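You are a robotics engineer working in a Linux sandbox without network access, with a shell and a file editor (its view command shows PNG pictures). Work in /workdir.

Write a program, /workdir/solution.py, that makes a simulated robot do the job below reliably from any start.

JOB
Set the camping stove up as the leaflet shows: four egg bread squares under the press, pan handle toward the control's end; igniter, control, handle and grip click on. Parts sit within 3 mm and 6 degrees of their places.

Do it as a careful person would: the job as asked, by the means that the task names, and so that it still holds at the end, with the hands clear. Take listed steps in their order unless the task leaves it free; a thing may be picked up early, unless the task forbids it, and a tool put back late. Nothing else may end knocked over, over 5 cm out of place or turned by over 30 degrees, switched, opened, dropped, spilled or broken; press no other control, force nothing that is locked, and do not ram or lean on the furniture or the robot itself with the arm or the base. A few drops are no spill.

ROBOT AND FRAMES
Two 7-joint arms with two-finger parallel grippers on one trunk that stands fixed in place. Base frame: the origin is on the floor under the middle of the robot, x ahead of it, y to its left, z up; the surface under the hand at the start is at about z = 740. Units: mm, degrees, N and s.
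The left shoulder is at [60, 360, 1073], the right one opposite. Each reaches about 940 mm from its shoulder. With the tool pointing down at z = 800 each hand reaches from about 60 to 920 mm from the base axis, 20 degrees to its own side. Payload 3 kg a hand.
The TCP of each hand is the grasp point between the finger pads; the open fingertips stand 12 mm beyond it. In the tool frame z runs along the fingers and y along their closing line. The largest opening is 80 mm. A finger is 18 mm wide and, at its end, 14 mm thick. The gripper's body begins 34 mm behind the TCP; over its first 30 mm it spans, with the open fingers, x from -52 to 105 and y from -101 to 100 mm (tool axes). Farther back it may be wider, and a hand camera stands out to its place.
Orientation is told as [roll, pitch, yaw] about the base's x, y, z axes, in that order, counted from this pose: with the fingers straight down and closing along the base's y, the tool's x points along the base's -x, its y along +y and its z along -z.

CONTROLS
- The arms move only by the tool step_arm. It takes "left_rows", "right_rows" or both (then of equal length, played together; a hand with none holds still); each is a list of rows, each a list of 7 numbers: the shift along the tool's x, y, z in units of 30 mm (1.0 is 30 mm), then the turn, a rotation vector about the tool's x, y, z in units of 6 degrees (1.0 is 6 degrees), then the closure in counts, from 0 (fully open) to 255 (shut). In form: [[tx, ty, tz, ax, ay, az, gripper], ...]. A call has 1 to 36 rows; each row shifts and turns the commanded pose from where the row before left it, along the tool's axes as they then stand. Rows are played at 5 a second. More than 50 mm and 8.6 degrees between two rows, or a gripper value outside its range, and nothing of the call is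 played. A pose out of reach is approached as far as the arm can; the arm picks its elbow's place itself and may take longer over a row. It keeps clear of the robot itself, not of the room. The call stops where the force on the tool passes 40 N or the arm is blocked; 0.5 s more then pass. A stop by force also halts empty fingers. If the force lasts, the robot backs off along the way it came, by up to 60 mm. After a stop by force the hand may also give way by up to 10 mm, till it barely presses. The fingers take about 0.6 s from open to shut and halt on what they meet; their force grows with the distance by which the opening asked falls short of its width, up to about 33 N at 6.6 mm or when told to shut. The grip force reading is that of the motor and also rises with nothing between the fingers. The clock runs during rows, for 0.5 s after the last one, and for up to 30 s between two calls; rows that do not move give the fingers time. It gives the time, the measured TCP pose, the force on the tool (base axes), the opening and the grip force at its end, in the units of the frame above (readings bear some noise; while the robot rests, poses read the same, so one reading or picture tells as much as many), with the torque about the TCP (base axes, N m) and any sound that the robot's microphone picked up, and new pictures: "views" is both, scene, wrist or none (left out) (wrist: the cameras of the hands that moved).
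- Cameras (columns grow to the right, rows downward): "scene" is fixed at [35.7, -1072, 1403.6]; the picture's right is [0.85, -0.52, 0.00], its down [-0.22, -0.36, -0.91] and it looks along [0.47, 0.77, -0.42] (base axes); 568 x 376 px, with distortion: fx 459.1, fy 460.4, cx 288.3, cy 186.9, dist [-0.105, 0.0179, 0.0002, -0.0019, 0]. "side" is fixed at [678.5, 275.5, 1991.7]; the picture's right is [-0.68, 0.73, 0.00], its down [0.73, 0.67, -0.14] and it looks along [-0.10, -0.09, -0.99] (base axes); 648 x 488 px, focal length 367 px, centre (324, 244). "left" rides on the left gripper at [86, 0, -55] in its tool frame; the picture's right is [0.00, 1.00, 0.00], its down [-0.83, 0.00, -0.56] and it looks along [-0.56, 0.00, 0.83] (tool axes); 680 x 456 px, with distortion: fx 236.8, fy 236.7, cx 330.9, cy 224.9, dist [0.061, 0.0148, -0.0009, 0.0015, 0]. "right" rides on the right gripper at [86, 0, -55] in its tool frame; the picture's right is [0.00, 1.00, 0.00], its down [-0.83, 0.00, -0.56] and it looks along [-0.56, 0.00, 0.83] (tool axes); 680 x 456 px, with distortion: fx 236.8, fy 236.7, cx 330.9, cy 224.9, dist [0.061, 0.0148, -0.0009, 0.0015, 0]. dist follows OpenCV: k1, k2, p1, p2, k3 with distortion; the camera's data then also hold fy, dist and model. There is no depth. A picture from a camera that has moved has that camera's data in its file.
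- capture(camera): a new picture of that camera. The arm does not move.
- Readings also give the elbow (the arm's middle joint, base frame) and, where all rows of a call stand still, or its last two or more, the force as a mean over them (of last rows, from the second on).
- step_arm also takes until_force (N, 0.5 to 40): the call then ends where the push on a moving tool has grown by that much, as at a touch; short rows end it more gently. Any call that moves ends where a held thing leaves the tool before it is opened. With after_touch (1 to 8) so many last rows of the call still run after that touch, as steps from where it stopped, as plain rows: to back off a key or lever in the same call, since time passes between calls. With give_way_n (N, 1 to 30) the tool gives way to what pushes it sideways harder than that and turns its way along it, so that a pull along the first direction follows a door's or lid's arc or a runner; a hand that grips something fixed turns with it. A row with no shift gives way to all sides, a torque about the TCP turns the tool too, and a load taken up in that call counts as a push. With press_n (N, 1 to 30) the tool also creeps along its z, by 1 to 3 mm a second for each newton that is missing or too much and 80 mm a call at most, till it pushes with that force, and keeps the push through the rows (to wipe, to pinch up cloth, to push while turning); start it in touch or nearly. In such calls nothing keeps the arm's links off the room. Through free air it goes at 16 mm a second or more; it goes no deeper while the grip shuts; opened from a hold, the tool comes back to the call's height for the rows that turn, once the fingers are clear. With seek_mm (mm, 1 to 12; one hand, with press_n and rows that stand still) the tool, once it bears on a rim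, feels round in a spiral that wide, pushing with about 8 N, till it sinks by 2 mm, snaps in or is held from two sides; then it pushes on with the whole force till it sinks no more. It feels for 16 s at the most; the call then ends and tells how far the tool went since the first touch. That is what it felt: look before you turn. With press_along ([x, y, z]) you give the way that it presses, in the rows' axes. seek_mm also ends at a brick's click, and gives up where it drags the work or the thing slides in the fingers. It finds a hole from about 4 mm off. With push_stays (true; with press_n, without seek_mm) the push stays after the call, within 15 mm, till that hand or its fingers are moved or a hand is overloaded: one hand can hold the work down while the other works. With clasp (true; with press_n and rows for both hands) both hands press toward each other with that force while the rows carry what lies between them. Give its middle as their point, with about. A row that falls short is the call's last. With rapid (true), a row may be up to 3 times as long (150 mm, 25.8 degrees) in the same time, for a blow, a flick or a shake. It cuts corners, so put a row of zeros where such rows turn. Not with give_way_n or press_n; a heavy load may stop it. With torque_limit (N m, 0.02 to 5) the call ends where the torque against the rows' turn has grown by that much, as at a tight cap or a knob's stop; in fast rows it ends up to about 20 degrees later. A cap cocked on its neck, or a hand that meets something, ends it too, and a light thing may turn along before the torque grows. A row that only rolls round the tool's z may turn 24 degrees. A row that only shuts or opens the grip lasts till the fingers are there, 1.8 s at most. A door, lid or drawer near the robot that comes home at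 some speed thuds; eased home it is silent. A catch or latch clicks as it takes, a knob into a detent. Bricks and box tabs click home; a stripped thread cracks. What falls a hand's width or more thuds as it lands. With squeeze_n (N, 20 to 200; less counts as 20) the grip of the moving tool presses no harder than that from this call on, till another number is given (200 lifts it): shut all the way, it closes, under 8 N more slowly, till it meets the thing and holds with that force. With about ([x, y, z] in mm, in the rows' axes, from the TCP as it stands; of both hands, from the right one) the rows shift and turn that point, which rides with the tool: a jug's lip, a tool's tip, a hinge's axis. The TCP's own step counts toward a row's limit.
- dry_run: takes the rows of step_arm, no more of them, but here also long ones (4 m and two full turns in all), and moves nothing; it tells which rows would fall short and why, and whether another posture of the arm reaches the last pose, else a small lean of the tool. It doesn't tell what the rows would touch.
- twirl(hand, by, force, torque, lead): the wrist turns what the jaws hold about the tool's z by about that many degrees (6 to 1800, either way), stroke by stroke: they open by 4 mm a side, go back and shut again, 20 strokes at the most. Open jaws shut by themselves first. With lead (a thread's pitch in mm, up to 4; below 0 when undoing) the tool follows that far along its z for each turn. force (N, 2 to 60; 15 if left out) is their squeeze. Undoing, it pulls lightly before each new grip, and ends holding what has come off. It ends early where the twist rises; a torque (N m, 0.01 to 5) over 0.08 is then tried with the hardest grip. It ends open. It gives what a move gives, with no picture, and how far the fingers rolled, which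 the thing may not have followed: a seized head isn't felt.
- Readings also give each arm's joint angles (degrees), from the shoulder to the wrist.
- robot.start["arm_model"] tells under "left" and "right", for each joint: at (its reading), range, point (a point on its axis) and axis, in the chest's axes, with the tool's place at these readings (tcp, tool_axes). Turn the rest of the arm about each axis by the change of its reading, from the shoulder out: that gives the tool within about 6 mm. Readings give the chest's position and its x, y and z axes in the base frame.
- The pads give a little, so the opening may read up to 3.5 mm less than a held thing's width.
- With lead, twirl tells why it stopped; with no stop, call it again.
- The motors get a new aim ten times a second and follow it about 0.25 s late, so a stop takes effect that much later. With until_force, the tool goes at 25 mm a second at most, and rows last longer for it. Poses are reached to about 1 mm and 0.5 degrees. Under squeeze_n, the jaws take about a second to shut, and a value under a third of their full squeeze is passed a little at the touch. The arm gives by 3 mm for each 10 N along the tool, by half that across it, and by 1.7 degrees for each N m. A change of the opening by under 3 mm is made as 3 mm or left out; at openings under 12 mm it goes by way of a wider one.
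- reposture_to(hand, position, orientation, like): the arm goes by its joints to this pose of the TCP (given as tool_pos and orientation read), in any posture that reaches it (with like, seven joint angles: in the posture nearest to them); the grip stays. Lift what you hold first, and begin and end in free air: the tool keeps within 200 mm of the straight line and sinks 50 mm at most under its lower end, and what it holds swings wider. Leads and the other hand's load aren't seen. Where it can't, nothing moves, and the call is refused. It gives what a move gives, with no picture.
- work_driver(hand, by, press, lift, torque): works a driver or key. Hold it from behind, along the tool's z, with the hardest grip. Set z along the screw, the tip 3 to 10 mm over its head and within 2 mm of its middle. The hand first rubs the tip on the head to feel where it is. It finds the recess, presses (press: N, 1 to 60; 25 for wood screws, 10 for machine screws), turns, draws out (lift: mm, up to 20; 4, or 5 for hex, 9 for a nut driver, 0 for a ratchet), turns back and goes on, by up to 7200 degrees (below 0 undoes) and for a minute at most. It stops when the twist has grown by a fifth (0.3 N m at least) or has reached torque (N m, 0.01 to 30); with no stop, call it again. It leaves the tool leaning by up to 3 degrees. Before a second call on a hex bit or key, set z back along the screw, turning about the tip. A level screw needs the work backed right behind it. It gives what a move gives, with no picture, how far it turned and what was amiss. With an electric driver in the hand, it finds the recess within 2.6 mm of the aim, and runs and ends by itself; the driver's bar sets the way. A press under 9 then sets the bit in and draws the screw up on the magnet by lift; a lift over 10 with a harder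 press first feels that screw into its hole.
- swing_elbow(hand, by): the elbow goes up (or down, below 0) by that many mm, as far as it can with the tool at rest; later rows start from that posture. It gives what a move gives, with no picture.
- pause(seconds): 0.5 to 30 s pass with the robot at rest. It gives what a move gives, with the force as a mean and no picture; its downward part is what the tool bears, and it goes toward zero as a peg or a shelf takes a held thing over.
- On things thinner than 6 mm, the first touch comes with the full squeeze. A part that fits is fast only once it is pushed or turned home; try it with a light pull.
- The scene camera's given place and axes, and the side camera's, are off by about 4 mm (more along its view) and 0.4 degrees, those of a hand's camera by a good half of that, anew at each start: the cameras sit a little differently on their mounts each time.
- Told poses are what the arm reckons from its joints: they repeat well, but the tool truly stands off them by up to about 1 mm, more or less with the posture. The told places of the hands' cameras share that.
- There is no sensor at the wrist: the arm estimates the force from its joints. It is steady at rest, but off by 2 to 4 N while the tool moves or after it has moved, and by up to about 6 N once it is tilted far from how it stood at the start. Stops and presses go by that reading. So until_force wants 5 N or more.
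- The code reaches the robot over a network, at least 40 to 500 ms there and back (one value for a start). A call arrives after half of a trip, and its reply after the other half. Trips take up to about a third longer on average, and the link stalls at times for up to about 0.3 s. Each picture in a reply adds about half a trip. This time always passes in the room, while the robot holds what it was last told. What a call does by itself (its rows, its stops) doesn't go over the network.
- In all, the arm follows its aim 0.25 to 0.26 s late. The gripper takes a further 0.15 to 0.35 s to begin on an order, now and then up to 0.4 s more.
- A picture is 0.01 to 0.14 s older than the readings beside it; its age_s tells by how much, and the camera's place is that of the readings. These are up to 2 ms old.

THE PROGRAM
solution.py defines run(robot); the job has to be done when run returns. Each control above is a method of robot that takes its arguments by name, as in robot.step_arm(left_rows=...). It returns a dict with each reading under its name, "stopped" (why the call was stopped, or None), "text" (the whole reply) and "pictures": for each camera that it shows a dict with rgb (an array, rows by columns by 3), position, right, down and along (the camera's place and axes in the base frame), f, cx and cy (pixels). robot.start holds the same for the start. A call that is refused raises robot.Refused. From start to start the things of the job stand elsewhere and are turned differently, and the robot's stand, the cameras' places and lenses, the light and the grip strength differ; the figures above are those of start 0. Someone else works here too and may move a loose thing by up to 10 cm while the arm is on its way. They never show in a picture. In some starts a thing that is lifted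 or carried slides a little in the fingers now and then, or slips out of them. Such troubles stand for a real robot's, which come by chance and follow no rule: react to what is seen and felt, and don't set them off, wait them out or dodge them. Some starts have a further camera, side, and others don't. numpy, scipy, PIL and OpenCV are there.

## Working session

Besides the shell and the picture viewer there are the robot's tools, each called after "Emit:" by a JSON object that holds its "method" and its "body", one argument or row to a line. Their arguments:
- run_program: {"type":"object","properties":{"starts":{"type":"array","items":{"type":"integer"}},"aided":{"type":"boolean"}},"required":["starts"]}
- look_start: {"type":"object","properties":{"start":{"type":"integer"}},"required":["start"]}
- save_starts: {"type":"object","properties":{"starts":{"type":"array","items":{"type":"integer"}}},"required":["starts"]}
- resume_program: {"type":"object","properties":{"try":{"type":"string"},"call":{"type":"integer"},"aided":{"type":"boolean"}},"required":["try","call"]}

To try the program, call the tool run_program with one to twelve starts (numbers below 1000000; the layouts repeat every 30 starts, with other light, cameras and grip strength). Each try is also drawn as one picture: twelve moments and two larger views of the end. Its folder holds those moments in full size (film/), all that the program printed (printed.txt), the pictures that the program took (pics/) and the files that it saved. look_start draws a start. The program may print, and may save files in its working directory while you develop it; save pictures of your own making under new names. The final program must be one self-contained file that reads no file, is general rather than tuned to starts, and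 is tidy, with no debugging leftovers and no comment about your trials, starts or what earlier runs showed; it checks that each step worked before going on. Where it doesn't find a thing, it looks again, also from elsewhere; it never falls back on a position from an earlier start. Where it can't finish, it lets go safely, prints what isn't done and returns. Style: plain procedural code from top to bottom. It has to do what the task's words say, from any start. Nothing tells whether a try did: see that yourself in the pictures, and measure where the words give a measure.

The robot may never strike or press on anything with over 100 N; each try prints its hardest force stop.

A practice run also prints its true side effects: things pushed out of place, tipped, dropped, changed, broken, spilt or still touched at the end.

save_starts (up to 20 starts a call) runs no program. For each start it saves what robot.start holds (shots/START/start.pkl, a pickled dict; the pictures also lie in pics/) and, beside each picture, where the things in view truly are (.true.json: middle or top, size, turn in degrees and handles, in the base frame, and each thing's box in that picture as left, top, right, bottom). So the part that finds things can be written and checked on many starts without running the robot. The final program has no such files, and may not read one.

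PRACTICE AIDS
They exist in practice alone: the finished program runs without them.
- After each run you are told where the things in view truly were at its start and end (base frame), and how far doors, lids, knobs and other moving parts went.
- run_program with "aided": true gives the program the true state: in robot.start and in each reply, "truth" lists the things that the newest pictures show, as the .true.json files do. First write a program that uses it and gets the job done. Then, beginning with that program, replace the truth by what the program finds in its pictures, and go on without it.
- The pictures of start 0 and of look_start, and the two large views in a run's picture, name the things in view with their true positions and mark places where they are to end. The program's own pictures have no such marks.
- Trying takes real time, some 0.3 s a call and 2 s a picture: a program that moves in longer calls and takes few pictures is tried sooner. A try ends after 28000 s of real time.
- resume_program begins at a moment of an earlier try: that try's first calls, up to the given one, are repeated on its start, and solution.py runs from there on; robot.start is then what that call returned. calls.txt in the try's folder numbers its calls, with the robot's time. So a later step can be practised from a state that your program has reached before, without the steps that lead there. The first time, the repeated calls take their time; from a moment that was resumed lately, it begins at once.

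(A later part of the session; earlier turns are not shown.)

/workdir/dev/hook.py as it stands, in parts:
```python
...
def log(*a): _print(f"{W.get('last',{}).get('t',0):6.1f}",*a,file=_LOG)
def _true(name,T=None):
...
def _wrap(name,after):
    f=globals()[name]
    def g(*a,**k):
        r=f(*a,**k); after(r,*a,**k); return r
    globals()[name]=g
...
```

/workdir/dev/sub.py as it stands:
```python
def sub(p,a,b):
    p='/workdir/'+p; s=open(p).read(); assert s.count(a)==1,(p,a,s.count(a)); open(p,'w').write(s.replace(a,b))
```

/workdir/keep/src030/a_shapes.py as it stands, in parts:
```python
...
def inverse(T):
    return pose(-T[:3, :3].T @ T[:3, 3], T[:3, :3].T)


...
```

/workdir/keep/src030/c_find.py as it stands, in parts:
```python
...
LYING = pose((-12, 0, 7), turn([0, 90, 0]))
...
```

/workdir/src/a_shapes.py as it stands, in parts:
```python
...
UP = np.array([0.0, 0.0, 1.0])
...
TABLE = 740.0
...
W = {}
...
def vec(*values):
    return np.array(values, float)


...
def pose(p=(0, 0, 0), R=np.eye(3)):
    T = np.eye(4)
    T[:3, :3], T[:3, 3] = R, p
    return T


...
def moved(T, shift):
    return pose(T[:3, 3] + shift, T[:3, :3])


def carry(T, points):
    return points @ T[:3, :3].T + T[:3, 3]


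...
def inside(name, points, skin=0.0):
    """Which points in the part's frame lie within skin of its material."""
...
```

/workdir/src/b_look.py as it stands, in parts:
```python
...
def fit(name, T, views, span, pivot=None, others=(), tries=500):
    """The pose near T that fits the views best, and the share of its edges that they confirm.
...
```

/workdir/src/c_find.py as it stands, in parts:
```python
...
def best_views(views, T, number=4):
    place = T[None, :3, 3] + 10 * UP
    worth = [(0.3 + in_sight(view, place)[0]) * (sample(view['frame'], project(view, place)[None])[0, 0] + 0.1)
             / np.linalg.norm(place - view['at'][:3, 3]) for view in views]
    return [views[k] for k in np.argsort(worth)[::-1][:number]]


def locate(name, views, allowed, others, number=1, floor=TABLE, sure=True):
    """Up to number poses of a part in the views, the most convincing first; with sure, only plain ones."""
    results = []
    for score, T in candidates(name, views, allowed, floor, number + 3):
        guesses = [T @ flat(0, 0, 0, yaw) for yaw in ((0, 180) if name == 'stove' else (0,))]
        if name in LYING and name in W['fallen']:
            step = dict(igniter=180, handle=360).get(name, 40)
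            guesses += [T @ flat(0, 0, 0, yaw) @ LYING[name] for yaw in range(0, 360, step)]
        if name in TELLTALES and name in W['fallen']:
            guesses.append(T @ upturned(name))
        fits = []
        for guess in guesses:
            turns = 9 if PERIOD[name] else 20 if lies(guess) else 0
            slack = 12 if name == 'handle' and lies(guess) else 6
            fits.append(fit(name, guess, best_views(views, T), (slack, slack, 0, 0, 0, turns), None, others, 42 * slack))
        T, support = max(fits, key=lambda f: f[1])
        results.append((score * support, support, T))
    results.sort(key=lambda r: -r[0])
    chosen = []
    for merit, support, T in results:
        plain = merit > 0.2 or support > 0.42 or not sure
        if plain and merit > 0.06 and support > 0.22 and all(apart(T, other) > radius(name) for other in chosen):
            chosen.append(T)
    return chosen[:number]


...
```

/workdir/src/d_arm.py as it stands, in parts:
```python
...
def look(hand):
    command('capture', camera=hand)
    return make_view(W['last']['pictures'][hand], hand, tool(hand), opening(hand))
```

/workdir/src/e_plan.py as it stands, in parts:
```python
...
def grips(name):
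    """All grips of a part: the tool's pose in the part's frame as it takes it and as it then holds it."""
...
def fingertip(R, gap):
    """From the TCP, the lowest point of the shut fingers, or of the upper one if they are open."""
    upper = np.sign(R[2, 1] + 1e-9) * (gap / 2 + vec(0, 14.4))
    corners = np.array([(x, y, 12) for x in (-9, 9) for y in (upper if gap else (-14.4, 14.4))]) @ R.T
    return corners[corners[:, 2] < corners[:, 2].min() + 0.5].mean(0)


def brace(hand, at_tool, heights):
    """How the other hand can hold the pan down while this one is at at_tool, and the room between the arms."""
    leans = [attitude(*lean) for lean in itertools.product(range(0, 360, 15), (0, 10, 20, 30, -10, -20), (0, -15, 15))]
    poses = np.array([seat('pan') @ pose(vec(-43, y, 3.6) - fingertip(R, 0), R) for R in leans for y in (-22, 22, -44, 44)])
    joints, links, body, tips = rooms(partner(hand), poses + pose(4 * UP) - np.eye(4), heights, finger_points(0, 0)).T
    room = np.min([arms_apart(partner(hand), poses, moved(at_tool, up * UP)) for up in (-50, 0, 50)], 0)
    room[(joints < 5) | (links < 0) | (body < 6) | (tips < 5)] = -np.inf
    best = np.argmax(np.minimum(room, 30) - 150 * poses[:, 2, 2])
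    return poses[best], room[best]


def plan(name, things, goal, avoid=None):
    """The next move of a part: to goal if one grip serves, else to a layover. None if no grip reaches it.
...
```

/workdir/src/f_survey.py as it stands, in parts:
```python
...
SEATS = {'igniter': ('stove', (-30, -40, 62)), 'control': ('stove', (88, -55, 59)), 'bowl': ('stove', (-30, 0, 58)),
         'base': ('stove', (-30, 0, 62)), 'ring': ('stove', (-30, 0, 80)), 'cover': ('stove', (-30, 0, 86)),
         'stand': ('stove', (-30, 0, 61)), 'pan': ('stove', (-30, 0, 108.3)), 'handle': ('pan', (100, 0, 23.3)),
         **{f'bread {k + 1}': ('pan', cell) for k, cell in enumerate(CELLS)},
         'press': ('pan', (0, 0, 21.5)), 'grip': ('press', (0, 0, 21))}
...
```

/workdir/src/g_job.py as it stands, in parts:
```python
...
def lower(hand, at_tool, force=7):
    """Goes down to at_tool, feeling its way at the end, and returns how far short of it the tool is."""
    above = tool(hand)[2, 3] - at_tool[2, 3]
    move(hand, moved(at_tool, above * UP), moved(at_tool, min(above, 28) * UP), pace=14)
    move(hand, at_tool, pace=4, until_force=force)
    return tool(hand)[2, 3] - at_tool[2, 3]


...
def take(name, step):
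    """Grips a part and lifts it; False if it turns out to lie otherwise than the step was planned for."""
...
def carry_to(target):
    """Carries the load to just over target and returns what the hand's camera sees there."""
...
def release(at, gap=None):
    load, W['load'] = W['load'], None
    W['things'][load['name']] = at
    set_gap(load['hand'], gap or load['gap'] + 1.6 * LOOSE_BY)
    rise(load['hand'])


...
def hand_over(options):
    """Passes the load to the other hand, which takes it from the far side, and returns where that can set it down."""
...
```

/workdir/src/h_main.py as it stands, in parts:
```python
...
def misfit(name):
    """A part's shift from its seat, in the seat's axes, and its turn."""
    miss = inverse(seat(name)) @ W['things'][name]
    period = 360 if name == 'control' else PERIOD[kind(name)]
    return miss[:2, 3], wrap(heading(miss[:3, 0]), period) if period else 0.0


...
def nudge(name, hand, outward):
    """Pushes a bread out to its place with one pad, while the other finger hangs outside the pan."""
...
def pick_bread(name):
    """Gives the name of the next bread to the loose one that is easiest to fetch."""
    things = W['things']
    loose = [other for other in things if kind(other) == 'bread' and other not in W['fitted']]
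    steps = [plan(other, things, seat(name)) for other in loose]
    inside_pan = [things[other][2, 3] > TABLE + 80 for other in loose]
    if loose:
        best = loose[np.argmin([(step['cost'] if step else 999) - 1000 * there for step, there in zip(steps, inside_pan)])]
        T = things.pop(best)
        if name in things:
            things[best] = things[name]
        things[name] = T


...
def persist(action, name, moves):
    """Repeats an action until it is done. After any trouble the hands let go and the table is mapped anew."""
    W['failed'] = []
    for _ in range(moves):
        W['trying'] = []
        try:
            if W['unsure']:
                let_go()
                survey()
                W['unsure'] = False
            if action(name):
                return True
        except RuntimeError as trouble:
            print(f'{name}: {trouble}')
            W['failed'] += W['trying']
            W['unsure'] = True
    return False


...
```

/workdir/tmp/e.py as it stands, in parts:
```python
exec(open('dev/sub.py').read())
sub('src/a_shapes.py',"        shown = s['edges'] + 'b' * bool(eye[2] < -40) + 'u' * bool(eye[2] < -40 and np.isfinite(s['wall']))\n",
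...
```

```bash
cd /workdir; cat src/f_survey.py src/g_job.py
```

```text
# ---------------------------------------------------------------- keeping track of the things

# Where the hands look from (x, y, z, yaw, pitch): first the whole table, then from other sides.
OUTLOOKS = dict(left=[(560, 330, 1010, 0, 18), (740, 330, 1000, 0, 10), (720, 90, 1000, 0, 12), (540, 90, 1010, 0, 16)],
                right=[(560, -280, 1010, 0, 18), (740, -280, 1000, 0, 10), (620, -400, 1010, 0, 12)])
SECOND_OUTLOOKS = dict(left=[(420, 330, 980, 0, 0), (640, 60, 990, -100, 5), (760, 200, 990, -150, 10)],
                       right=[(420, -120, 980, 0, 0), (620, -120, 990, 100, 5), (780, -200, 970, 30, 5)])

# The leaflet's steps: on what each part is centred, and its place in that thing's frame.
CELLS = [(x * 37.5, y * 37.5, 3.6) for x in (-1, 1) for y in (-1, 1)]
SEATS = {'igniter': ('stove', (-30, -40, 62)), 'control': ('stove', (88, -55, 59)), 'bowl': ('stove', (-30, 0, 58)),
         'base': ('stove', (-30, 0, 62)), 'ring': ('stove', (-30, 0, 80)), 'cover': ('stove', (-30, 0, 86)),
         'stand': ('stove', (-30, 0, 61)), 'pan': ('stove', (-30, 0, 108.3)), 'handle': ('pan', (100, 0, 23.3)),
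         **{f'bread {k + 1}': ('pan', cell) for k, cell in enumerate(CELLS)},
         'press': ('pan', (0, 0, 21.5)), 'grip': ('press', (0, 0, 21))}
PALE = ('igniter', 'base')

# The share of its edges that has to show for a thing to count as seen.
CONVINCING = dict.fromkeys(SHAPES, 0.32) | dict(igniter=0.16, control=0.25, grip=0.25, base=0.25, stove=0.4)


def seat(name):
    """Where a part belongs, by the present place of what carries it."""
    carrier, place = SEATS[name]
    base = W['things'][carrier] if carrier in W['fitted'] else seat(carrier)
    if kind(name) in ('bread', 'press'):
        # Halfway between where the pan is and where it belongs, they sit well by either.
        base = (base + seat('pan')) / 2
    return base @ flat(*place)


def besides(name):
    return [thing for thing in W['things'].items() if thing[0] != name]


def read_mark(view, T):
    """The control's pose, turned so that its y axis runs along the white mark; None if that doesn't show."""
    across, along = np.arange(-3.5, 3.6, 0.25), np.arange(5, 11.6, 0.5)
    strip = np.stack(np.broadcast_arrays(across, along[:, None], height('control')), -1)
    turned = [T @ flat(0, 0, 0, yaw) for yaw in range(0, 360, 5)]
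    lines = [sample(view['soft'], project(view, carry(M, strip[:, 14:15]))).min(2).mean() for M in turned]
    T, ground = turned[np.argmax(lines)], np.median(lines)
    for _ in range(3):
        bright = sample(view['soft'], project(view, carry(T, strip)), cv2.INTER_CUBIC).min(2)
        peak = bright.max(1, keepdims=True)
        if peak.min() < 1.25 * ground or not in_sight(view, carry(T, strip[:, 14])).all():
            return None
        weight = np.maximum(bright - (0.7 * ground + 0.3 * peak), 0)
        slope, shift = np.polyfit(along, weight @ across / weight.sum(1), 1)
        T = T @ flat(0, 0, 0, -np.degrees(np.arctan(slope)))
    return T if abs(shift) < 2.5 and abs(slope) < 0.02 else None


def pin_contrast(view, T):
    """How plainly the view shows the igniter's thin pin where the pose T has it."""
    eye = view['at'][:3, 3]
    axis = carry(T, np.arange(26, 29.6, 0.5)[:, None] * UP)
    across = unit(np.cross(T[:3, 2], axis[0] - eye))
    shown = in_sight(view, axis) & ~hidden(axis, eye, [('igniter', T)])
    strip = axis[:, None] + np.arange(-3.25, 3.3, 0.25)[:, None] * across
    profile = (np.log(sample(view['soft'], project(view, strip)) + 1) * shown[:, None, None]).mean(0)
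    left, middle, right = profile[:-16], profile[8:-8], profile[16:]
    return (np.linalg.norm(middle - (left + right) / 2, axis=1) - np.linalg.norm(left - right, axis=1) / 2).max()


def oriented(name, T, views):
    """The pose T with what the outline doesn't tell: where the control's mark and the igniter's pin point."""
    views = best_views(views, T)
    if name == 'control' and tilt(T) < 45:
        return next((M for M in (read_mark(view, T) for view in views) if M is not None), T)
    if name == 'igniter' and lies(T):
        reverse = T @ pose(24 * UP, turn([180, 0, 0]))
        return reverse if sum(pin_contrast(view, reverse) - pin_contrast(view, T) for view in views) > 0.03 else T
    return T


def way_up(name, T, views):
    """The pose of a part that rests at T, turned over if it has fallen and the views show its underside."""
    if name not in TELLTALES or name not in W['fallen'] or lies(T):
        return T
    views, (circles, least) = best_views(views, T), TELLTALES[name]
    T = T @ upturned(name) if tilt(T) > 90 else T
    (T, upright), (turned, evidence) = (fit(name, guess, views, (6, 6, 0, 0, 0, 0), others=besides(name))
                                        for guess in (T, T @ upturned(name)))
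    for r, z, sign in circles:
        points, tangents = loop(disc(r, 0, 0), z, 0, 1)
        edges = carry(turned, points), tangents @ turned[:3, :3].T
        strength = [edge_strength(view, edges, np.eye(4)[None], 0.5)[0, in_sight(view, edges[0])] for view in views]
        evidence += sign * np.hstack(strength).sum() / max(len(np.hstack(strength)), 1)
    return turned if evidence - upright > least else oriented(name, T, views)


def golden(T, view):
    """Whether the view shows a bread's colours at T; the ribs and walls of the pan can pass for its edges."""
    add_tones(view)
    points = carry(T, np.vstack([loop(SHAPES['bread'][0], z, 4, 4)[0] for z in (height('bread'), 8)]))
    points = points[in_sight(view, points)]
    tone = np.maximum(view['tones']['yellow'], view['tones']['brass'])
    return len(points) < 10 or sample(tone, project(view, points)[None]).mean() > 0.27


def measure(name, T, views, slack=6.0, others=None, twists=(0,)):
    """The pose of a thing that rests at about T, or turned by one of twists; None if the views don't show it."""
    turns = 0 if not PERIOD[kind(name)] and not lies(T) else min(12, 60 * slack / radius(name))
    others = besides(name) if others is None else others
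    T, support = max((fit(name, pose(T[:3, 3], spin(twist) @ T[:3, :3]), views, (slack, slack, 0, 0, 0, turns),
                          others=others) for twist in (twists if turns else (0,))), key=lambda result: result[1])
    if support < CONVINCING[kind(name)]:
        return None
    if kind(name) == 'bread' and not golden(T, views[0]):
        return None
    return oriented(name, T, views)


def update(name, T):
    """Notes a thing's new pose; the parts that it carries go with it."""
    change = T @ inverse(W['things'][name])
    for part in W['fitted']:
        if part in SEATS and SEATS[part][0] == name:
            update(part, change @ W['things'][part])
    W['things'][name] = T


def look_round(outlooks):
    views = []
    for hand, places in outlooks.items():
        get_ready(hand, 80)
        for x, y, z, yaw, pitch in places:
            travel(hand, pose((x, y, z), attitude(yaw, pitch)))
            views.append(look(hand))
            add_tones(views[-1])
    return views


def floors(part):
    """The levels on which a loose part may lie, each with the map cells that it covers."""
    near = (MAP[..., 0] > 300) & (MAP[..., 1] > W['things'].get('stove', np.eye(4))[1, 3] - 470)
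    yield TABLE, open_table(W['walls'], besides('handle') if 'handle' in W['fitted'] else W['things'].items()) & near
    vacant = open_table(0 * W['walls'], [thing for thing in W['things'].items() if kind(thing[0]) == part])
    for name, level in (('pan', 3.6), ('press', 5.3), ('stove', 57.8)):
        if name in W['fitted'] and not (name == 'stove' and part in PALE):
            yield W['things'][name][2, 3] + level, vacant & (relief(name, W['things'][name]) > 0)


def find_parts(views, sure=True):
    """Finds the stove and all loose parts in the views, and returns the names of those that it misses."""
    things = W['things']
    for part in SHAPES:
        names = [name for name in ('stove', *SEATS) if kind(name) == part and name not in things]
        for floor, allowed in floors(part) if names else ():
            for T in locate(part, views, allowed, list(things.items()), len(names), floor, sure) if names else ():
                things[names.pop(0)] = way_up(part, oriented(part, T, views), views)
    return [name for name in ('stove', *SEATS) if name not in things]


def search_plate(name, views):
    """Seeks a grey part on the stove's grey plate, by its edges alone."""
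    stove, others = W['things']['stove'], besides(name)
    attitudes = [np.eye(4)] + [flat(0, 0, 0, yaw) @ LYING[name] for yaw in (0, 45, 90, 135) if name in LYING]
    best, best_support = None, 0.19
    for x, y, A in itertools.product(np.linspace(-93, 93, 8), np.linspace(-60, 60, 6), attitudes):
        guess = stove @ flat(x, y, 62.3 if np.hypot(x + 30, y) < 49 else 57.8) @ A
        span = (14, 14, 0, 0, 0, 0.3 * tilt(A))
        T, support = fit(name, guess, best_views(views, guess, 7), span, others=others, tries=300)
        body = carry(T, hull(name))
        if support > best_support and not any(inside(thing, carry(inverse(at), body), -1).any() for thing, at in others):
            best, best_support = T, support
    if best is not None:
        W['things'][name] = way_up(name, oriented(name, best, views), views)


def follow_stove(views):
    """Measures the stove with the parts that it bears, and seeks it nearby if it has been moved."""
    T = W['things']['stove']
    nearby = np.linalg.norm(MAP[..., :2] - T[:2, 3], axis=-1) < 150
    shifts = sorted(itertools.product(range(-100, 101, 25), range(-100, 101, 25), [0]), key=np.linalg.norm)
    for guess in [T] + locate('stove', views, nearby, []) + [moved(T, shift) for shift in shifts]:
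        borne = [(name, guess @ inverse(T) @ at) for name, at in besides('stove')]
        seen, support = fit('stove', guess, best_views(views, guess), (13, 13, 0, 0, 0, 10), others=borne)
        if support > 0.5:
            return update('stove', seen)
    raise RuntimeError('the stove is no longer where it was')


def survey():
    """Looks over the table and maps it anew, with a second round of looks if a part doesn't show plainly."""
    views = look_round(OUTLOOKS)
    if 'walls' not in W:
        W['room'] = W['walls'] = map_walls(views)
    W['things'] = {name: T for name, T in W['things'].items() if name in W['fitted']}
    if 'stove' in W['fitted']:
        follow_stove(views)
    if find_parts(views):
        W['room'] = np.maximum(W['walls'], map_clutter(views, W['walls'], W['things'].items()))
        views += look_round(SECOND_OUTLOOKS)
        for name in find_parts(views):
            if name in PALE and 'stove' in W['things']:
                search_plate(name, views)
        find_parts(views, sure=False)
    W['room'] = np.maximum(W['walls'], map_clutter(views, W['walls'], W['things'].items()))
    if 'stove' in W['things'] and not W['fitted']:
        W['fitted'].append('stove')


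def begin(robot):
    start = robot.start
    W.clear()
    W.update(robot=robot, last=start, lens={}, closure=dict.fromkeys(SIDE, 0), clicked=False, load=None, unsure=True,
             things={}, fitted=[], fallen={'igniter'}, trying=[], failed=[],
             room=np.full(MAP.shape[:2], TABLE, np.float32))
    W['shoulder'] = {hand: np.add(start['chest position'], start['arm_model'][hand]['point'][0]) for hand in SIDE}
    for hand in SIDE:
        calibrate(hand, start['pictures'][hand], tool(hand), opening(hand))
# ---------------------------------------------------------------- handling one part

HOVER = 50 * UP
SOCKETS = CLICKS + ('base', 'ring', 'cover')


def approach(name, hand, at_tool, T):
    """Hovers over at_tool and returns the pose of the part, which was at T, as seen from there."""
    travel(hand, moved(at_tool, HOVER))
    view = look(hand)
    seen = measure(name, T, [view])
    if seen is None:
        raise RuntimeError('it is no longer where it was')
    return way_up(name, seen, [view])


def lower(hand, at_tool, force=7):
    """Goes down to at_tool, feeling its way at the end, and returns how far short of it the tool is."""
    above = tool(hand)[2, 3] - at_tool[2, 3]
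    move(hand, moved(at_tool, above * UP), moved(at_tool, min(above, 28) * UP), pace=14)
    move(hand, at_tool, pace=4, until_force=force)
    return tool(hand)[2, 3] - at_tool[2, 3]


def downward(hand, inward=0.19):
    """The way to press, in the tool's axes. The arm yields outward under load; inward makes up for that."""
    radial = unit((tool(hand)[:3, 3] - W['shoulder'][hand]) * [1, 1, 0])
    return (unit(-UP - inward * radial) @ tool(hand)[:3, :3]).tolist()


def rise(hand, by=HOVER):
    move(hand, moved(tool(hand), by), pace=14)


def squeeze(hand):
    return W['last'][hand + '_grasp_force']


def pinch_softly(hand, width):
    """Closes on a bread just until the jaws bear on it.

    Jaws that come to rest a millimetre off the opening asked would not stay there.
    """
    for attempt in range(12):
        set_gap(hand, width + 4.3 + 0.4 * (attempt % 3))
        set_gap(hand, width - 0.3 * (attempt > 3))
        if opening(hand) < width - 0.8:
            set_gap(hand, opening(hand) + 0.6)
        rest(hand, 2)
        if width - 3 < opening(hand) < width + 0.8:
            return


def grasp(name, hand, gap):
    """Closes the jaws and tells whether the part is between them."""
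    if kind(name) == 'bread':
        pinch_softly(hand, gap - min(0.15 * len(W['failed']), 0.9))
    else:
        set_gap(hand, 0)
    return 0.5 * gap < opening(hand) < gap + 8


def close_on(name, step, source):
    """Grips the part that rests at source, and returns its pose in the tool's frame."""
    hand = step['hand']
    if lower(hand, source @ step['take']) > 2.5:
        raise RuntimeError('the fingers met something on their way down')
    if not grasp(name, hand, step['gap']):
        raise RuntimeError('the jaws did not close on it')
    # The jaws centre it along their closing line only.
    off = (inverse(tool(hand)) @ source - inverse(step['take']))[:3, 3] * [1, 0, 1]
    return moved(inverse(step['hold']), off)


def note_load(name, hand, held, gap, resting_place):
    """Notes how a part sits in the hand, and where the tool can put it down in case of trouble."""
    W['load'] = dict(hand=hand, name=name, held=held, gap=opening(hand), way_out=resting_place @ inverse(held),
                     squash=min(opening(hand) / (gap + 0.6), 1) if kind(name) == 'bread' else 1)


def take(name, step):
    """Grips a part and lifts it; False if it turns out to lie otherwise than the step was planned for."""
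    hand = step['hand']
    get_ready(hand, step['gap'] + OPEN_BY)
    source = approach(name, hand, step['source'] @ step['take'], step['source'])
    if apart(source, step['source']) > 4 or np.linalg.norm((source - step['source'])[:3, :3]) > 0.3:
        W['things'][name] = source
        return False
    held = close_on(name, step, source)
    note_load(name, hand, held, step['gap'], tool(hand) @ held)
    if name == 'handle' and (opening(hand) < 19) != lies(source):
        # Only the jaws tell for sure whether it lies on its side.
        body = carry(tool(hand) @ held, hull(name))
        upright = flat(*carry(tool(hand) @ held, 7.5 * UP)[:2], body[:, 2].min(), heading(source[:3, 0]))
        release(upright if lies(source) else upright @ LYING[name])
        return False
    del W['things'][name]
    rise(hand)
    check_load(look(hand))
    return True


def check_load(view):
    """Makes sure that the part is still in the hand, and measures how it sits there."""
    load = W['load']
    name, T, at_tool = load['name'], view['tool'] @ load['held'], view['tool']
    wide = radius(name) > 40
    swing = (6, 6, 5) if wide else (0, 0, 0)
    squashed = at_tool @ np.diag([1, load['squash'], 1, 1]) @ load['held']
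    firm, firm_support = fit(name, squashed, [view], (4 if wide else 2, 1.2, 1.0, *swing), at_tool)
    slid, slid_support = fit(name, squashed, [view], (12, 1.2, 12, swing[0], 14, swing[2]), at_tool, tries=1500)
    if slid_support > firm_support + 0.15:
        T = slid @ inverse(squashed) @ T
    elif firm_support > CONVINCING[kind(name)] and wide and name != 'handle':
        T = firm
    shown = max(firm_support, slid_support) > CONVINCING[kind(name)] and (kind(name) != 'bread' or golden(T, view))
    if opening(load['hand']) < 0.5 * load['gap'] or (squeeze(load['hand']) < 0.45 and not shown):
        W['load'] = None
        W['fallen'].add(name)
        raise RuntimeError('it is no longer in the hand')
    if name == 'control':
        T = oriented(name, T, [view])
    load['held'] = inverse(at_tool) @ T
    return T


def carry_to(target):
    """Carries the load to just over target and returns what the hand's camera sees there."""
    load = W['load']
    travel(load['hand'], moved(target @ inverse(load['held']), HOVER), carry(load['held'], hull(load['name'], 8)))
    view = look(load['hand'])
    check_load(view)
    return view


def set_level(target):
    """The tool's pose that puts the load at target; a round part keeps the turn that it has."""
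    load = W['load']
    if not PERIOD[kind(load['name'])] and load['name'] != 'control':
        now = inverse(target) @ tool(load['hand']) @ load['held']
        target = target @ flat(0, 0, 0, heading(now[:3, 0]))
    return target @ inverse(load['held'])


def release(at, gap=None):
    load, W['load'] = W['load'], None
    W['things'][load['name']] = at
    set_gap(load['hand'], gap or load['gap'] + 1.6 * LOOSE_BY)
    rise(load['hand'])


def set_down(target):
    """Sets the load down in the open."""
    name, hand = W['load']['name'], W['load']['hand']
    carry_to(target)
    lower(hand, moved(set_level(target), -(0.5 if kind(name) == 'bread' else 4) * UP), 5)
    release(target)
    seen = measure(name, target, [look(hand)], 12)
    if seen is None:
        W['fallen'].add(name)
        raise RuntimeError('it did not stay where it was set down')
    W['things'][name] = seen


def hand_over(options):
    """Passes the load to the other hand, which takes it from the far side, and returns where that can set it down."""
    load = W['load']
    name, giver, taker = load['name'], load['hand'], partner(load['hand'])
    step = plan_meeting(load, options)
    if step is None:
        raise RuntimeError('the other hand cannot take it over')
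    travel(giver, step['place'], carry(load['held'], hull(name, 8)))
    set_gap(taker, step['gap'] + OPEN_BY)
    end = tool(giver) @ step['offset']
    travel(taker, end @ pose(-STAND_OFF * UP))
    if not move(taker, end, pace=5, until_force=10) and grasp(name, taker, step['gap']):
        note_load(name, taker, inverse(step['hold']), step['gap'], step['target'])
    idle = partner(W['load']['hand'])
    set_gap(idle, opening(idle) + OPEN_BY)
    move(idle, tool(idle) @ pose(-STAND_OFF * UP), pace=10)
    park(idle)
    if idle == taker:
        raise RuntimeError('the other hand did not get hold of it')
    return step['target']


def drag(name, step):
    """Draws a part that is out of the jaws' reach nearer, with a fingertip."""
    hand, T = step['hand'], W['things'][name]
    back = -20 * step['start'][:3, 2]
    get_ready(hand, step['gap'])
    seen = W['things'][name] = approach(name, hand, moved(step['start'], back), T)
    if apart(seen, T) > 2:
        return
    start = moved(step['start'], (seen - T)[:3, 3])
    if lower(hand, moved(start, back + 2 * UP)) > 2:
        raise RuntimeError('the fingers met something on their way down')
    move(hand, moved(start, 2 * UP), moved(start, -3 * UP), pace=3, until_force=6)
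    strokes = int(np.linalg.norm(step['shift']) / 3) + 1
    stroke = np.r_[step['shift'] @ tool(hand)[:3, :3] / 30 / strokes, 0, 0, 0]
    send(hand, [np.zeros(6)] * 6 + [stroke] * strokes, press_n=4 if kind(name) == 'bread' else 7,
         press_along=downward(hand, 0))
    move(hand, moved(tool(hand), 3 * UP + back), moved(tool(hand), HOVER + back), pace=10)
    seen = measure(name, moved(seen, step['shift']), [look(hand)], 15, twists=(0, -18, 18, -36, 36))
    if seen is None:
        W['fallen'].add(name)
        raise RuntimeError('it did not follow the fingers')
    W['things'][name] = seen
```

```bash
cd /workdir; cat tmp/x4.py; sed -n 80,110p dev/hook.py; cat dev/build.py; awk 'length>120{print FILENAME": "FNR": "length}' src/*.py
```

```text
def _lay(name):
    things=W['things']; heights=obstacles(things,[name]); options=[g for g in grips(name) if not g['fits'] and np.allclose(g['take'],g['hold'])]
    held,gaps=(np.array([g[k] for g in options]) for k in('hold','gap'))
    c,src=rate(name,things[name],held,gaps,heights,OPEN_BY)
    best=(np.inf,)
    for T in layovers(name,dict(things,**{name:things[name]@LYING[name]}),heights):
        if lies(T):
            c2,tg=rate(name,T,held,gaps,heights,OPEN_BY); t=c+c2; s,k=np.unravel_index(np.argmin(t),t.shape)
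            if t[s,k]<best[0]: best=(t[s,k],dict(options[k],hand=list(SIDE)[s],source=src[s,k],target=tg[s,k]))
    if len(best)==1: log('cannot lay',name); return
    step=best[1]
    if take(name,step):
        hand=step['hand']; carry_to(step['target']); lower(hand,moved(step['target']@inverse(W['load']['held']),-4*UP),5); release(step['target']); look(hand); log('LAID',name,_true(name))
def run(robot):
    begin(robot); survey(); W['unsure']=False
    global layovers
    real=layovers
    x=W['things']['stove'][0,3]; pick=int(round(x/1))%3
    sets={0:('cover','control','handle'),1:('ring','base','grip'),2:()}
    pick=PICK(W['things']['stove'][:2,3]); log('PICK',pick)
    for name in sets[pick]:
        try:
            step=plan(name,W['things'],seat(name))
            if step is None: log('skip',name); continue
            if not take(name,step): step=plan(name,W['things'],seat(name)); take(name,step)
            layovers=lambda n,*a: [T@upturned(n) for T in real(n,*a)]
            try: target=hand_over(upturned_grips(kind(name)))
            finally: layovers=real
            hand=W['load']['hand']; carry_to(target); lower(hand,moved(target@inverse(W['load']['held']),-4*UP),5); release(target); look(hand)
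            log('FLIPPED',name,'view',_N[0],_true(name)); W['fallen'].add(name)
        except RuntimeError as e:
            print(name,e); let_go()
    for name in ('control','grip') if pick==2 else ():
        try: _lay(name); W['fallen'].add(name)
        except RuntimeError as e:
            print(name,e); let_go()
    W['unsure']=True
    for name in SEATS:
        if name in ('bowl', 'stand'):
            persist(make_way, 'making way', 12)
        if not persist(advance, name, 12):
            break
    persist(withdraw, 'withdrawing', 3)
    print('left',[name for name in SEATS if name not in W['fitted']]); _judge()
PICK=lambda p: 0 if p[1]>50 else 1 if p[1]<-27 else 2
MAX_SURVEYS=12
    for t in seen.values():
        n=_NAMES[t['name']]; P.append((n,flat(*(vec(*t['centre'])-spin(t['yaw'])@{'stove':(0,7,0),'pan':(16.5,0,0),'handle':(51.5,0,0)}.get(n,(0,0,0))),t['yaw']),t['tilt']))
    S=next(T for n,T,_ in P if n=='stove'); Z=dict(bowl=805,base=813,ring=825,cover=833,stand=824,pan=864,bread=861,press=887,igniter=814,control=809,handle=878,grip=905); out=[]
    for n,T,ti in P:
        if n=='stove': continue
        m=inverse(S)@T; xy=m[:2,3]-dict(igniter=(-30,-40),control=(88,-55),handle=(70,0)).get(n,(-30,0))
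        if n=='bread': xy=abs(xy)-37.6
        per=360 if n=='control' else PERIOD[n]; a=wrap(heading(m[:3,0]),per) if per else 0
        out.append(f"{n} {np.hypot(*xy):.1f}"+(f"/{a:.0f}" if per else '')+(f" dz{T[2,3]-Z[n]:.0f}" if abs(T[2,3]-Z[n])>1 else '')+(f" tilt{ti}" if ti>1 else ''))
    print('TRUE MISFIT',', '.join(out))
if 'run' in globals():
    _run2=run
    def run(robot):
        _run2(robot); _judge()
MAX_SURVEYS=9
import glob,sys
parts=[open(f).read().strip('\n') for f in sorted(glob.glob('/workdir/src/[a-z]_*.py'))]
text='\n\n\n'.join(parts)+'\n'
for extra in sys.argv[1:]: text+='\n\n'+open(extra).read()
open('/workdir/solution.py','w').write(text); compile(text,'solution.py','exec'); print(len(text.splitlines()),'lines')
src/c_find.py: 142: 121
src/e_plan.py: 137: 124
src/f_survey.py: 166: 121
src/h_main.py: 204: 123
```

```bash
cd /workdir; python3 - <<'E'
exec(open('dev/sub.py').read())
sub('src/c_find.py',"""            fits.append(fit(name, guess, best_views(views, T), (slack, slack, 0, 0, 0, turns), None, others, 42 * slack))
""","""            span = (slack, slack, 0, 0, 0, turns)
            fits.append(fit(name, guess, best_views(views, T), span, others=others, tries=42 * slack))
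""")
sub('src/e_plan.py',"""    poses = np.array([seat('pan') @ pose(vec(-43, y, 3.6) - fingertip(R, 0), R) for R in leans for y in (-22, 22, -44, 44)])
""","""    poses = seat('pan') @ np.array([pose(vec(-43, y, 3.6) - fingertip(R, 0), R)
                                    for R in leans for y in (-22, 22, -44, 44)])
""")
sub('src/f_survey.py',"""        if support > best_support and not any(inside(thing, carry(inverse(at), body), -1).any() for thing, at in others):
""","""        clashes = (inside(thing, carry(inverse(at), body), -1).any() for thing, at in others)
        if support > best_support and not any(clashes):
""")
sub('src/h_main.py',"""    steps = [plan(other, things, seat(name)) for other in loose]
    inside_pan = [things[other][2, 3] > TABLE + 80 for other in loose]
    if loose:
        best = loose[np.argmin([(step['cost'] if step else 999) - 1000 * there for step, there in zip(steps, inside_pan)])]
""","""    costs = [(plan(other, things, seat(name)) or dict(cost=999))['cost'] for other in loose]
    inside_pan = np.array([things[other][2, 3] > TABLE + 80 for other in loose])
    if loose:
        best = loose[np.argmin(costs - 1000 * inside_pan)]
""")
sub('src/h_main.py',"except RuntimeError as trouble:","except (RuntimeError, LookupError, ValueError) as trouble:")
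E
cat > tmp/x5.py <<'E'
_sq=square_bread
def square_bread(name,hand):
    global seat
    real=seat; outward=np.sign(SEATS[name][1][:2]); shift,_=misfit(name); axis=np.argmin(shift*outward); d=np.eye(3)[axis]*outward[axis]
    seat=lambda n: real(n)@pose(3*d) if n==name else real(n)
    try: nudge(name,hand,d)
    finally: seat=real
    log('OVERSHOT',name,misfit(name)); _sq(name,hand)
_wrap('draw_back',lambda r,name,hand: log('DRAWN',name,misfit(name),_true(name,W['things'][name])))
_run5=run
_mw=make_way
def make_way(x):
    global layovers
    if W.get('laid'): return _mw(x)
    W['laid']=True; real=layovers; name='handle'
    step=plan(name,W['things'],seat(name))
    if step is None: log('skip',name); return False
    if not take(name,step): step=plan(name,W['things'],seat(name)); take(name,step)
    layovers=lambda n,*a: [T@LYING[n] for T in real(n,*a)]
    try: target=hand_over([g for g in grips(name) if g['gap']==16.5 and np.allclose(g['take'],g['hold'])])
    finally: layovers=real
    hand=W['load']['hand']; carry_to(target); lower(hand,moved(target@inverse(W['load']['held']),-4*UP),5); release(target); look(hand)
    log('LAID',name,'view',_N[0],_true(name)); W['fallen'].add(name)
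    raise RuntimeError('experiment: laid on its side')
E
python3 dev/build.py dev/hook.py tmp/x5.py; awk 'length>120{print FILENAME": "FNR": "length}' src/*.py
```

```text
2118 lines
```

Emit:
{"method": "run_program", "body": {
  "starts": [36,42,32,39],
  "aided": true
}}

```text
start 36: the program ran to its end; ended at 1200 s after 643 calls; force stops 0; side effects: none; picture: runs/043_start36/film.png
truly, at the start (base frame, mm): camping stove middle [637.0, 118.0, 778.0], turned -88.0 degrees; drip bowl middle [590.0, 592.0, 747.0], turned 42.0 degrees; burner base middle [461.0, 95.0, 751.0], turned 50.0 degrees; flame ring middle [611.0, -63.0, 745.0], turned 151.0 degrees; flame cover middle [729.0, -208.0, 747.0], turned 178.0 degrees; pot stand middle [809.0, 572.0, 763.0], turned 6.0 degrees; griddle pan middle [592.0, 362.0, 756.0], turned -4.0 degrees; egg bread square middle [735.0, 292.0, 749.0], turned -87.0 degrees; egg bread square middle [802.0, 173.0, 749.0], turned 153.0 degrees; egg bread square middle [802.0, 95.0, 749.0], turned -79.0 degrees; egg bread square middle [795.0, -23.0, 749.0], turned -102.0 degrees; bread press middle [789.0, 406.0, 757.0], turned -94.0 degrees; igniter middle [818.0, -219.0, 747.0], turned 65.0 degrees; gas control middle [544.0, -141.0, 750.0], turned -59.0 degrees; griddle handle middle [754.0, -96.0, 748.0], turned -6.0 degrees; press grip middle [392.0, -113.0, 753.0], turned 59.0 degrees
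truly, at the end (base frame, mm): camping stove middle [638.0, 117.0, 778.0], turned -88.0 degrees; drip bowl middle [629.0, 147.0, 805.0], turned 7.0 degrees; burner base middle [630.0, 147.0, 813.0], turned 51.0 degrees; flame ring middle [630.0, 147.0, 825.0], turned -129.0 degrees; pot stand middle [631.0, 147.0, 824.0], turned 92.0 degrees; griddle pan middle [630.0, 130.0, 864.0], turned -87.0 degrees; egg bread square middle [591.0, 184.0, 861.0], turned -178.0 degrees; egg bread square middle [594.0, 108.0, 861.0], turned 2.0 degrees; egg bread square middle [668.0, 110.0, 861.0], turned -177.0 degrees; bread press middle [630.0, 146.0, 887.0], turned -87.0 degrees; igniter middle [590.0, 146.0, 814.0], turned 74.0 degrees; gas control middle [579.0, 27.0, 809.0], turned -88.0 degrees; griddle handle middle [636.0, -5.0, 878.0], turned -87.0 degrees; press grip middle [630.0, 146.0, 905.0], turned 92.0 degrees; white hen egg middle [575.0, -397.0, 775.0], turned -90.0 degrees; brown hen egg middle [575.0, -485.0, 775.0], turned -90.0 degrees
making way: the other hand cannot take it over
ring: it is no longer in the hand
The stove is set up.
TRUE MISFIT bowl 1.0, base 0.3, ring 0.3, cover 1.3, stand 1.1/0, pan 0.9/1, bread 0.4/0, bread 1.0/0, bread 0.3/0, bread 1.0/1, press 0.7/1, igniter 0.7, control 0.2/0, handle 0.4/1, grip 0.7

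start 42: the program ran to its end; ended at 1243 s after 688 calls; force stops 0; side effects: none; picture: runs/043_start42/film.png
truly, at the start (base frame, mm): camping stove middle [642.0, -40.0, 778.0], turned -90.0 degrees; drip bowl middle [590.0, 400.0, 747.0], turned 28.0 degrees; burner base middle [555.0, -328.0, 751.0], turned -101.0 degrees; flame ring middle [379.0, -231.0, 745.0], turned 21.0 degrees; flame cover middle [775.0, -402.0, 747.0], turned 91.0 degrees; pot stand middle [803.0, 435.0, 763.0], turned -6.0 degrees; griddle pan middle [649.0, 179.0, 756.0], turned 1.0 degrees; egg bread square middle [808.0, 73.0, 749.0], turned -79.0 degrees; egg bread square middle [811.0, -8.0, 749.0], turned -94.0 degrees; egg bread square middle [789.0, -108.0, 749.0], turned -95.0 degrees; egg bread square middle [569.0, -215.0, 749.0], turned 34.0 degrees; bread press middle [898.0, 246.0, 757.0], turned -16.0 degrees; igniter middle [708.0, -231.0, 747.0], turned 101.0 degrees; gas control middle [655.0, -226.0, 750.0], turned -122.0 degrees; griddle handle middle [475.0, -182.0, 748.0], turned 105.0 degrees; press grip middle [757.0, -266.0, 753.0], turned 153.0 degrees
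truly, at the end (base frame, mm): camping stove middle [642.0, -41.0, 778.0], turned -90.0 degrees; drip bowl middle [634.0, -10.0, 805.0], turned -32.0 degrees; burner base middle [635.0, -11.0, 813.0], turned 155.0 degrees; flame ring middle [635.0, -11.0, 825.0], turned -24.0 degrees; pot stand middle [635.0, -10.0, 824.0], turned 90.0 degrees; griddle pan middle [634.0, -27.0, 864.0], turned -90.0 degrees; egg bread square middle [596.0, -47.0, 861.0], turned -180.0 degrees; egg bread square middle [597.0, 28.0, 861.0], turned 90.0 degrees; egg bread square middle [672.0, -48.0, 861.0], turned -180.0 degrees; bread press middle [635.0, -11.0, 887.0], turned 90.0 degrees; gas control middle [580.0, -129.0, 809.0], turned -88.0 degrees; griddle handle middle [635.0, -162.0, 878.0], turned -90.0 degrees; press grip middle [635.0, -11.0, 905.0], turned 168.0 degrees
making way: experiment: laid on its side
base: it is no longer in the hand
The stove is set up.
TRUE MISFIT bowl 1.4, base 0.0, ring 0.0, cover 1.0, stand 1.0/-0, pan 1.1/0, bread 2.1/-0, bread 1.5/-0, bread 0.8/-0, press 0.0/-0, igniter 0.0, control 0.0/2, handle 0.5/0, grip 0.0

start 32: the program ran to its end; ended at 1074 s after 576 calls; force stops 0; side effects: none; picture: runs/043_start32/film.png
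truly, at the start (base frame, mm): camping stove middle [628.0, 64.0, 778.0], turned -97.0 degrees; drip bowl middle [497.0, 525.0, 747.0], turned 179.0 degrees; burner base middle [472.0, -188.0, 751.0], turned -107.0 degrees; flame ring middle [711.0, -296.0, 745.0], turned -79.0 degrees; flame cover middle [722.0, -201.0, 747.0], turned -95.0 degrees; pot stand middle [858.0, 495.0, 763.0], turned -99.0 degrees; griddle pan middle [577.0, 318.0, 756.0], turned -177.0 degrees; egg bread square middle [806.0, 148.0, 749.0], turned -83.0 degrees; egg bread square middle [805.0, -67.0, 749.0], turned 74.0 degrees; egg bread square middle [794.0, 55.0, 749.0], turned -88.0 degrees; egg bread square middle [606.0, -179.0, 749.0], turned 13.0 degrees; bread press middle [817.0, 313.0, 757.0], turned -85.0 degrees; igniter middle [741.0, -114.0, 747.0], turned 61.0 degrees; gas control middle [933.0, -282.0, 750.0], turned -36.0 degrees; griddle handle middle [438.0, 117.0, 748.0], turned 89.0 degrees; press grip middle [791.0, -233.0, 753.0], turned 93.0 degrees
truly, at the end (base frame, mm): camping stove middle [628.0, 64.0, 778.0], turned -97.0 degrees; drip bowl middle [626.0, 95.0, 805.0], turned 111.0 degrees; burner base middle [625.0, 95.0, 813.0], turned -168.0 degrees; flame ring middle [626.0, 94.0, 825.0], turned -178.0 degrees; pot stand middle [626.0, 95.0, 824.0], turned -7.0 degrees; griddle pan middle [623.0, 79.0, 864.0], turned -97.0 degrees; egg bread square middle [657.0, 54.0, 861.0], turned 173.0 degrees; egg bread square middle [592.0, 137.0, 861.0], turned 83.0 degrees; egg bread square middle [582.0, 63.0, 861.0], turned -7.0 degrees; bread press middle [624.0, 95.0, 887.0], turned -7.0 degrees; igniter middle [585.0, 100.0, 814.0], turned -41.0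 degrees; gas control middle [555.0, -15.0, 809.0], turned -98.0 degrees; griddle handle middle [607.0, -55.0, 878.0], turned -97.0 degrees; press grip middle [624.0, 95.0, 905.0], turned 71.0 degrees; white hen egg middle [575.0, -447.0, 775.0], turned -90.0 degrees; brown hen egg middle [575.0, -535.0, 775.0], turned -90.0 degrees
making way: the other hand cannot take it over
The stove is set up.
TRUE MISFIT bowl 1.3, base 0.5, ring 1.4, cover 0.5, stand 1.3/0, pan 0.8/0, bread 1.3/-0, bread 0.7/-0, bread 0.5/0, bread 1.4/0, press 0.8/0, igniter 0.5, control 1.1/-1, handle 1.1/0, grip 0.8

start 39: the program ran to its end; ended at 1664 s after 925 calls; force stops 0; side effects: none; picture: runs/043_start39/film.png
truly, at the start (base frame, mm): camping stove middle [644.0, 17.0, 778.0], turned -90.0 degrees; drip bowl middle [481.0, 470.0, 747.0], turned 80.0 degrees; burner base middle [386.0, -199.0, 751.0], turned 102.0 degrees; flame ring middle [661.0, -253.0, 745.0], turned -94.0 degrees; flame cover middle [789.0, -262.0, 747.0], turned -125.0 degrees; pot stand middle [780.0, 460.0, 763.0], turned -20.0 degrees; griddle pan middle [581.0, 261.0, 756.0], turned 92.0 degrees; egg bread square middle [780.0, 213.0, 749.0], turned -36.0 degrees; egg bread square middle [441.0, -43.0, 749.0], turned -1.0 degrees; egg bread square middle [788.0, -116.0, 749.0], turned 84.0 degrees; egg bread square middle [798.0, 96.0, 749.0], turned -14.0 degrees; bread press middle [917.0, 258.0, 757.0], turned -103.0 degrees; igniter middle [515.0, 68.0, 747.0], turned -128.0 degrees; gas control middle [401.0, -108.0, 750.0], turned 0.0 degrees; griddle handle middle [536.0, -253.0, 748.0], turned -125.0 degrees; press grip middle [650.0, -169.0, 753.0], turned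 -47.0 degrees
truly, at the end (base frame, mm): camping stove middle [643.0, 17.0, 778.0], turned -91.0 degrees; drip bowl middle [637.0, 47.0, 805.0], turned -11.0 degrees; burner base middle [637.0, 48.0, 813.0], turned 136.0 degrees; flame ring middle [637.0, 48.0, 825.0], turned -111.0 degrees; pot stand middle [638.0, 47.0, 824.0], turned 0.0 degrees; griddle pan middle [636.0, 32.0, 864.0], turned -90.0 degrees; egg bread square middle [598.0, 12.0, 861.0], turned 0.0 degrees; egg bread square middle [599.0, 87.0, 861.0], turned 0.0 degrees; egg bread square middle [673.0, 10.0, 861.0], turned 179.0 degrees; bread press middle [636.0, 49.0, 887.0], turned 90.0 degrees; igniter middle [596.0, 48.0, 814.0], turned -65.0 degrees; gas control middle [580.0, -70.0, 809.0], turned -91.0 degrees; griddle handle middle [638.0, -103.0, 878.0], turned -89.0 degrees; press grip middle [636.0, 49.0, 905.0], turned 133.0 degrees; white hen egg middle [575.0, -497.0, 775.0], turned -90.0 degrees
control: it did not go into its place
control: it did not go into its place
making way: experiment: laid on its side
making way: the fingers met something on their way down
making way: the fingers met something on their way down
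making way: it is no longer where it was
handle: it is no longer in the hand
The stove is set up.
TRUE MISFIT bowl 0.5, base 1.0, ring 1.0, cover 1.0, stand 1.5/1, pan 1.5/1, bread 1.8/1, bread 1.7/1, bread 3.0/1, bread 1.2/0, press 2.0/1, igniter 0.6, control 0.5/0, handle 2.7/2, grip 2.0
```

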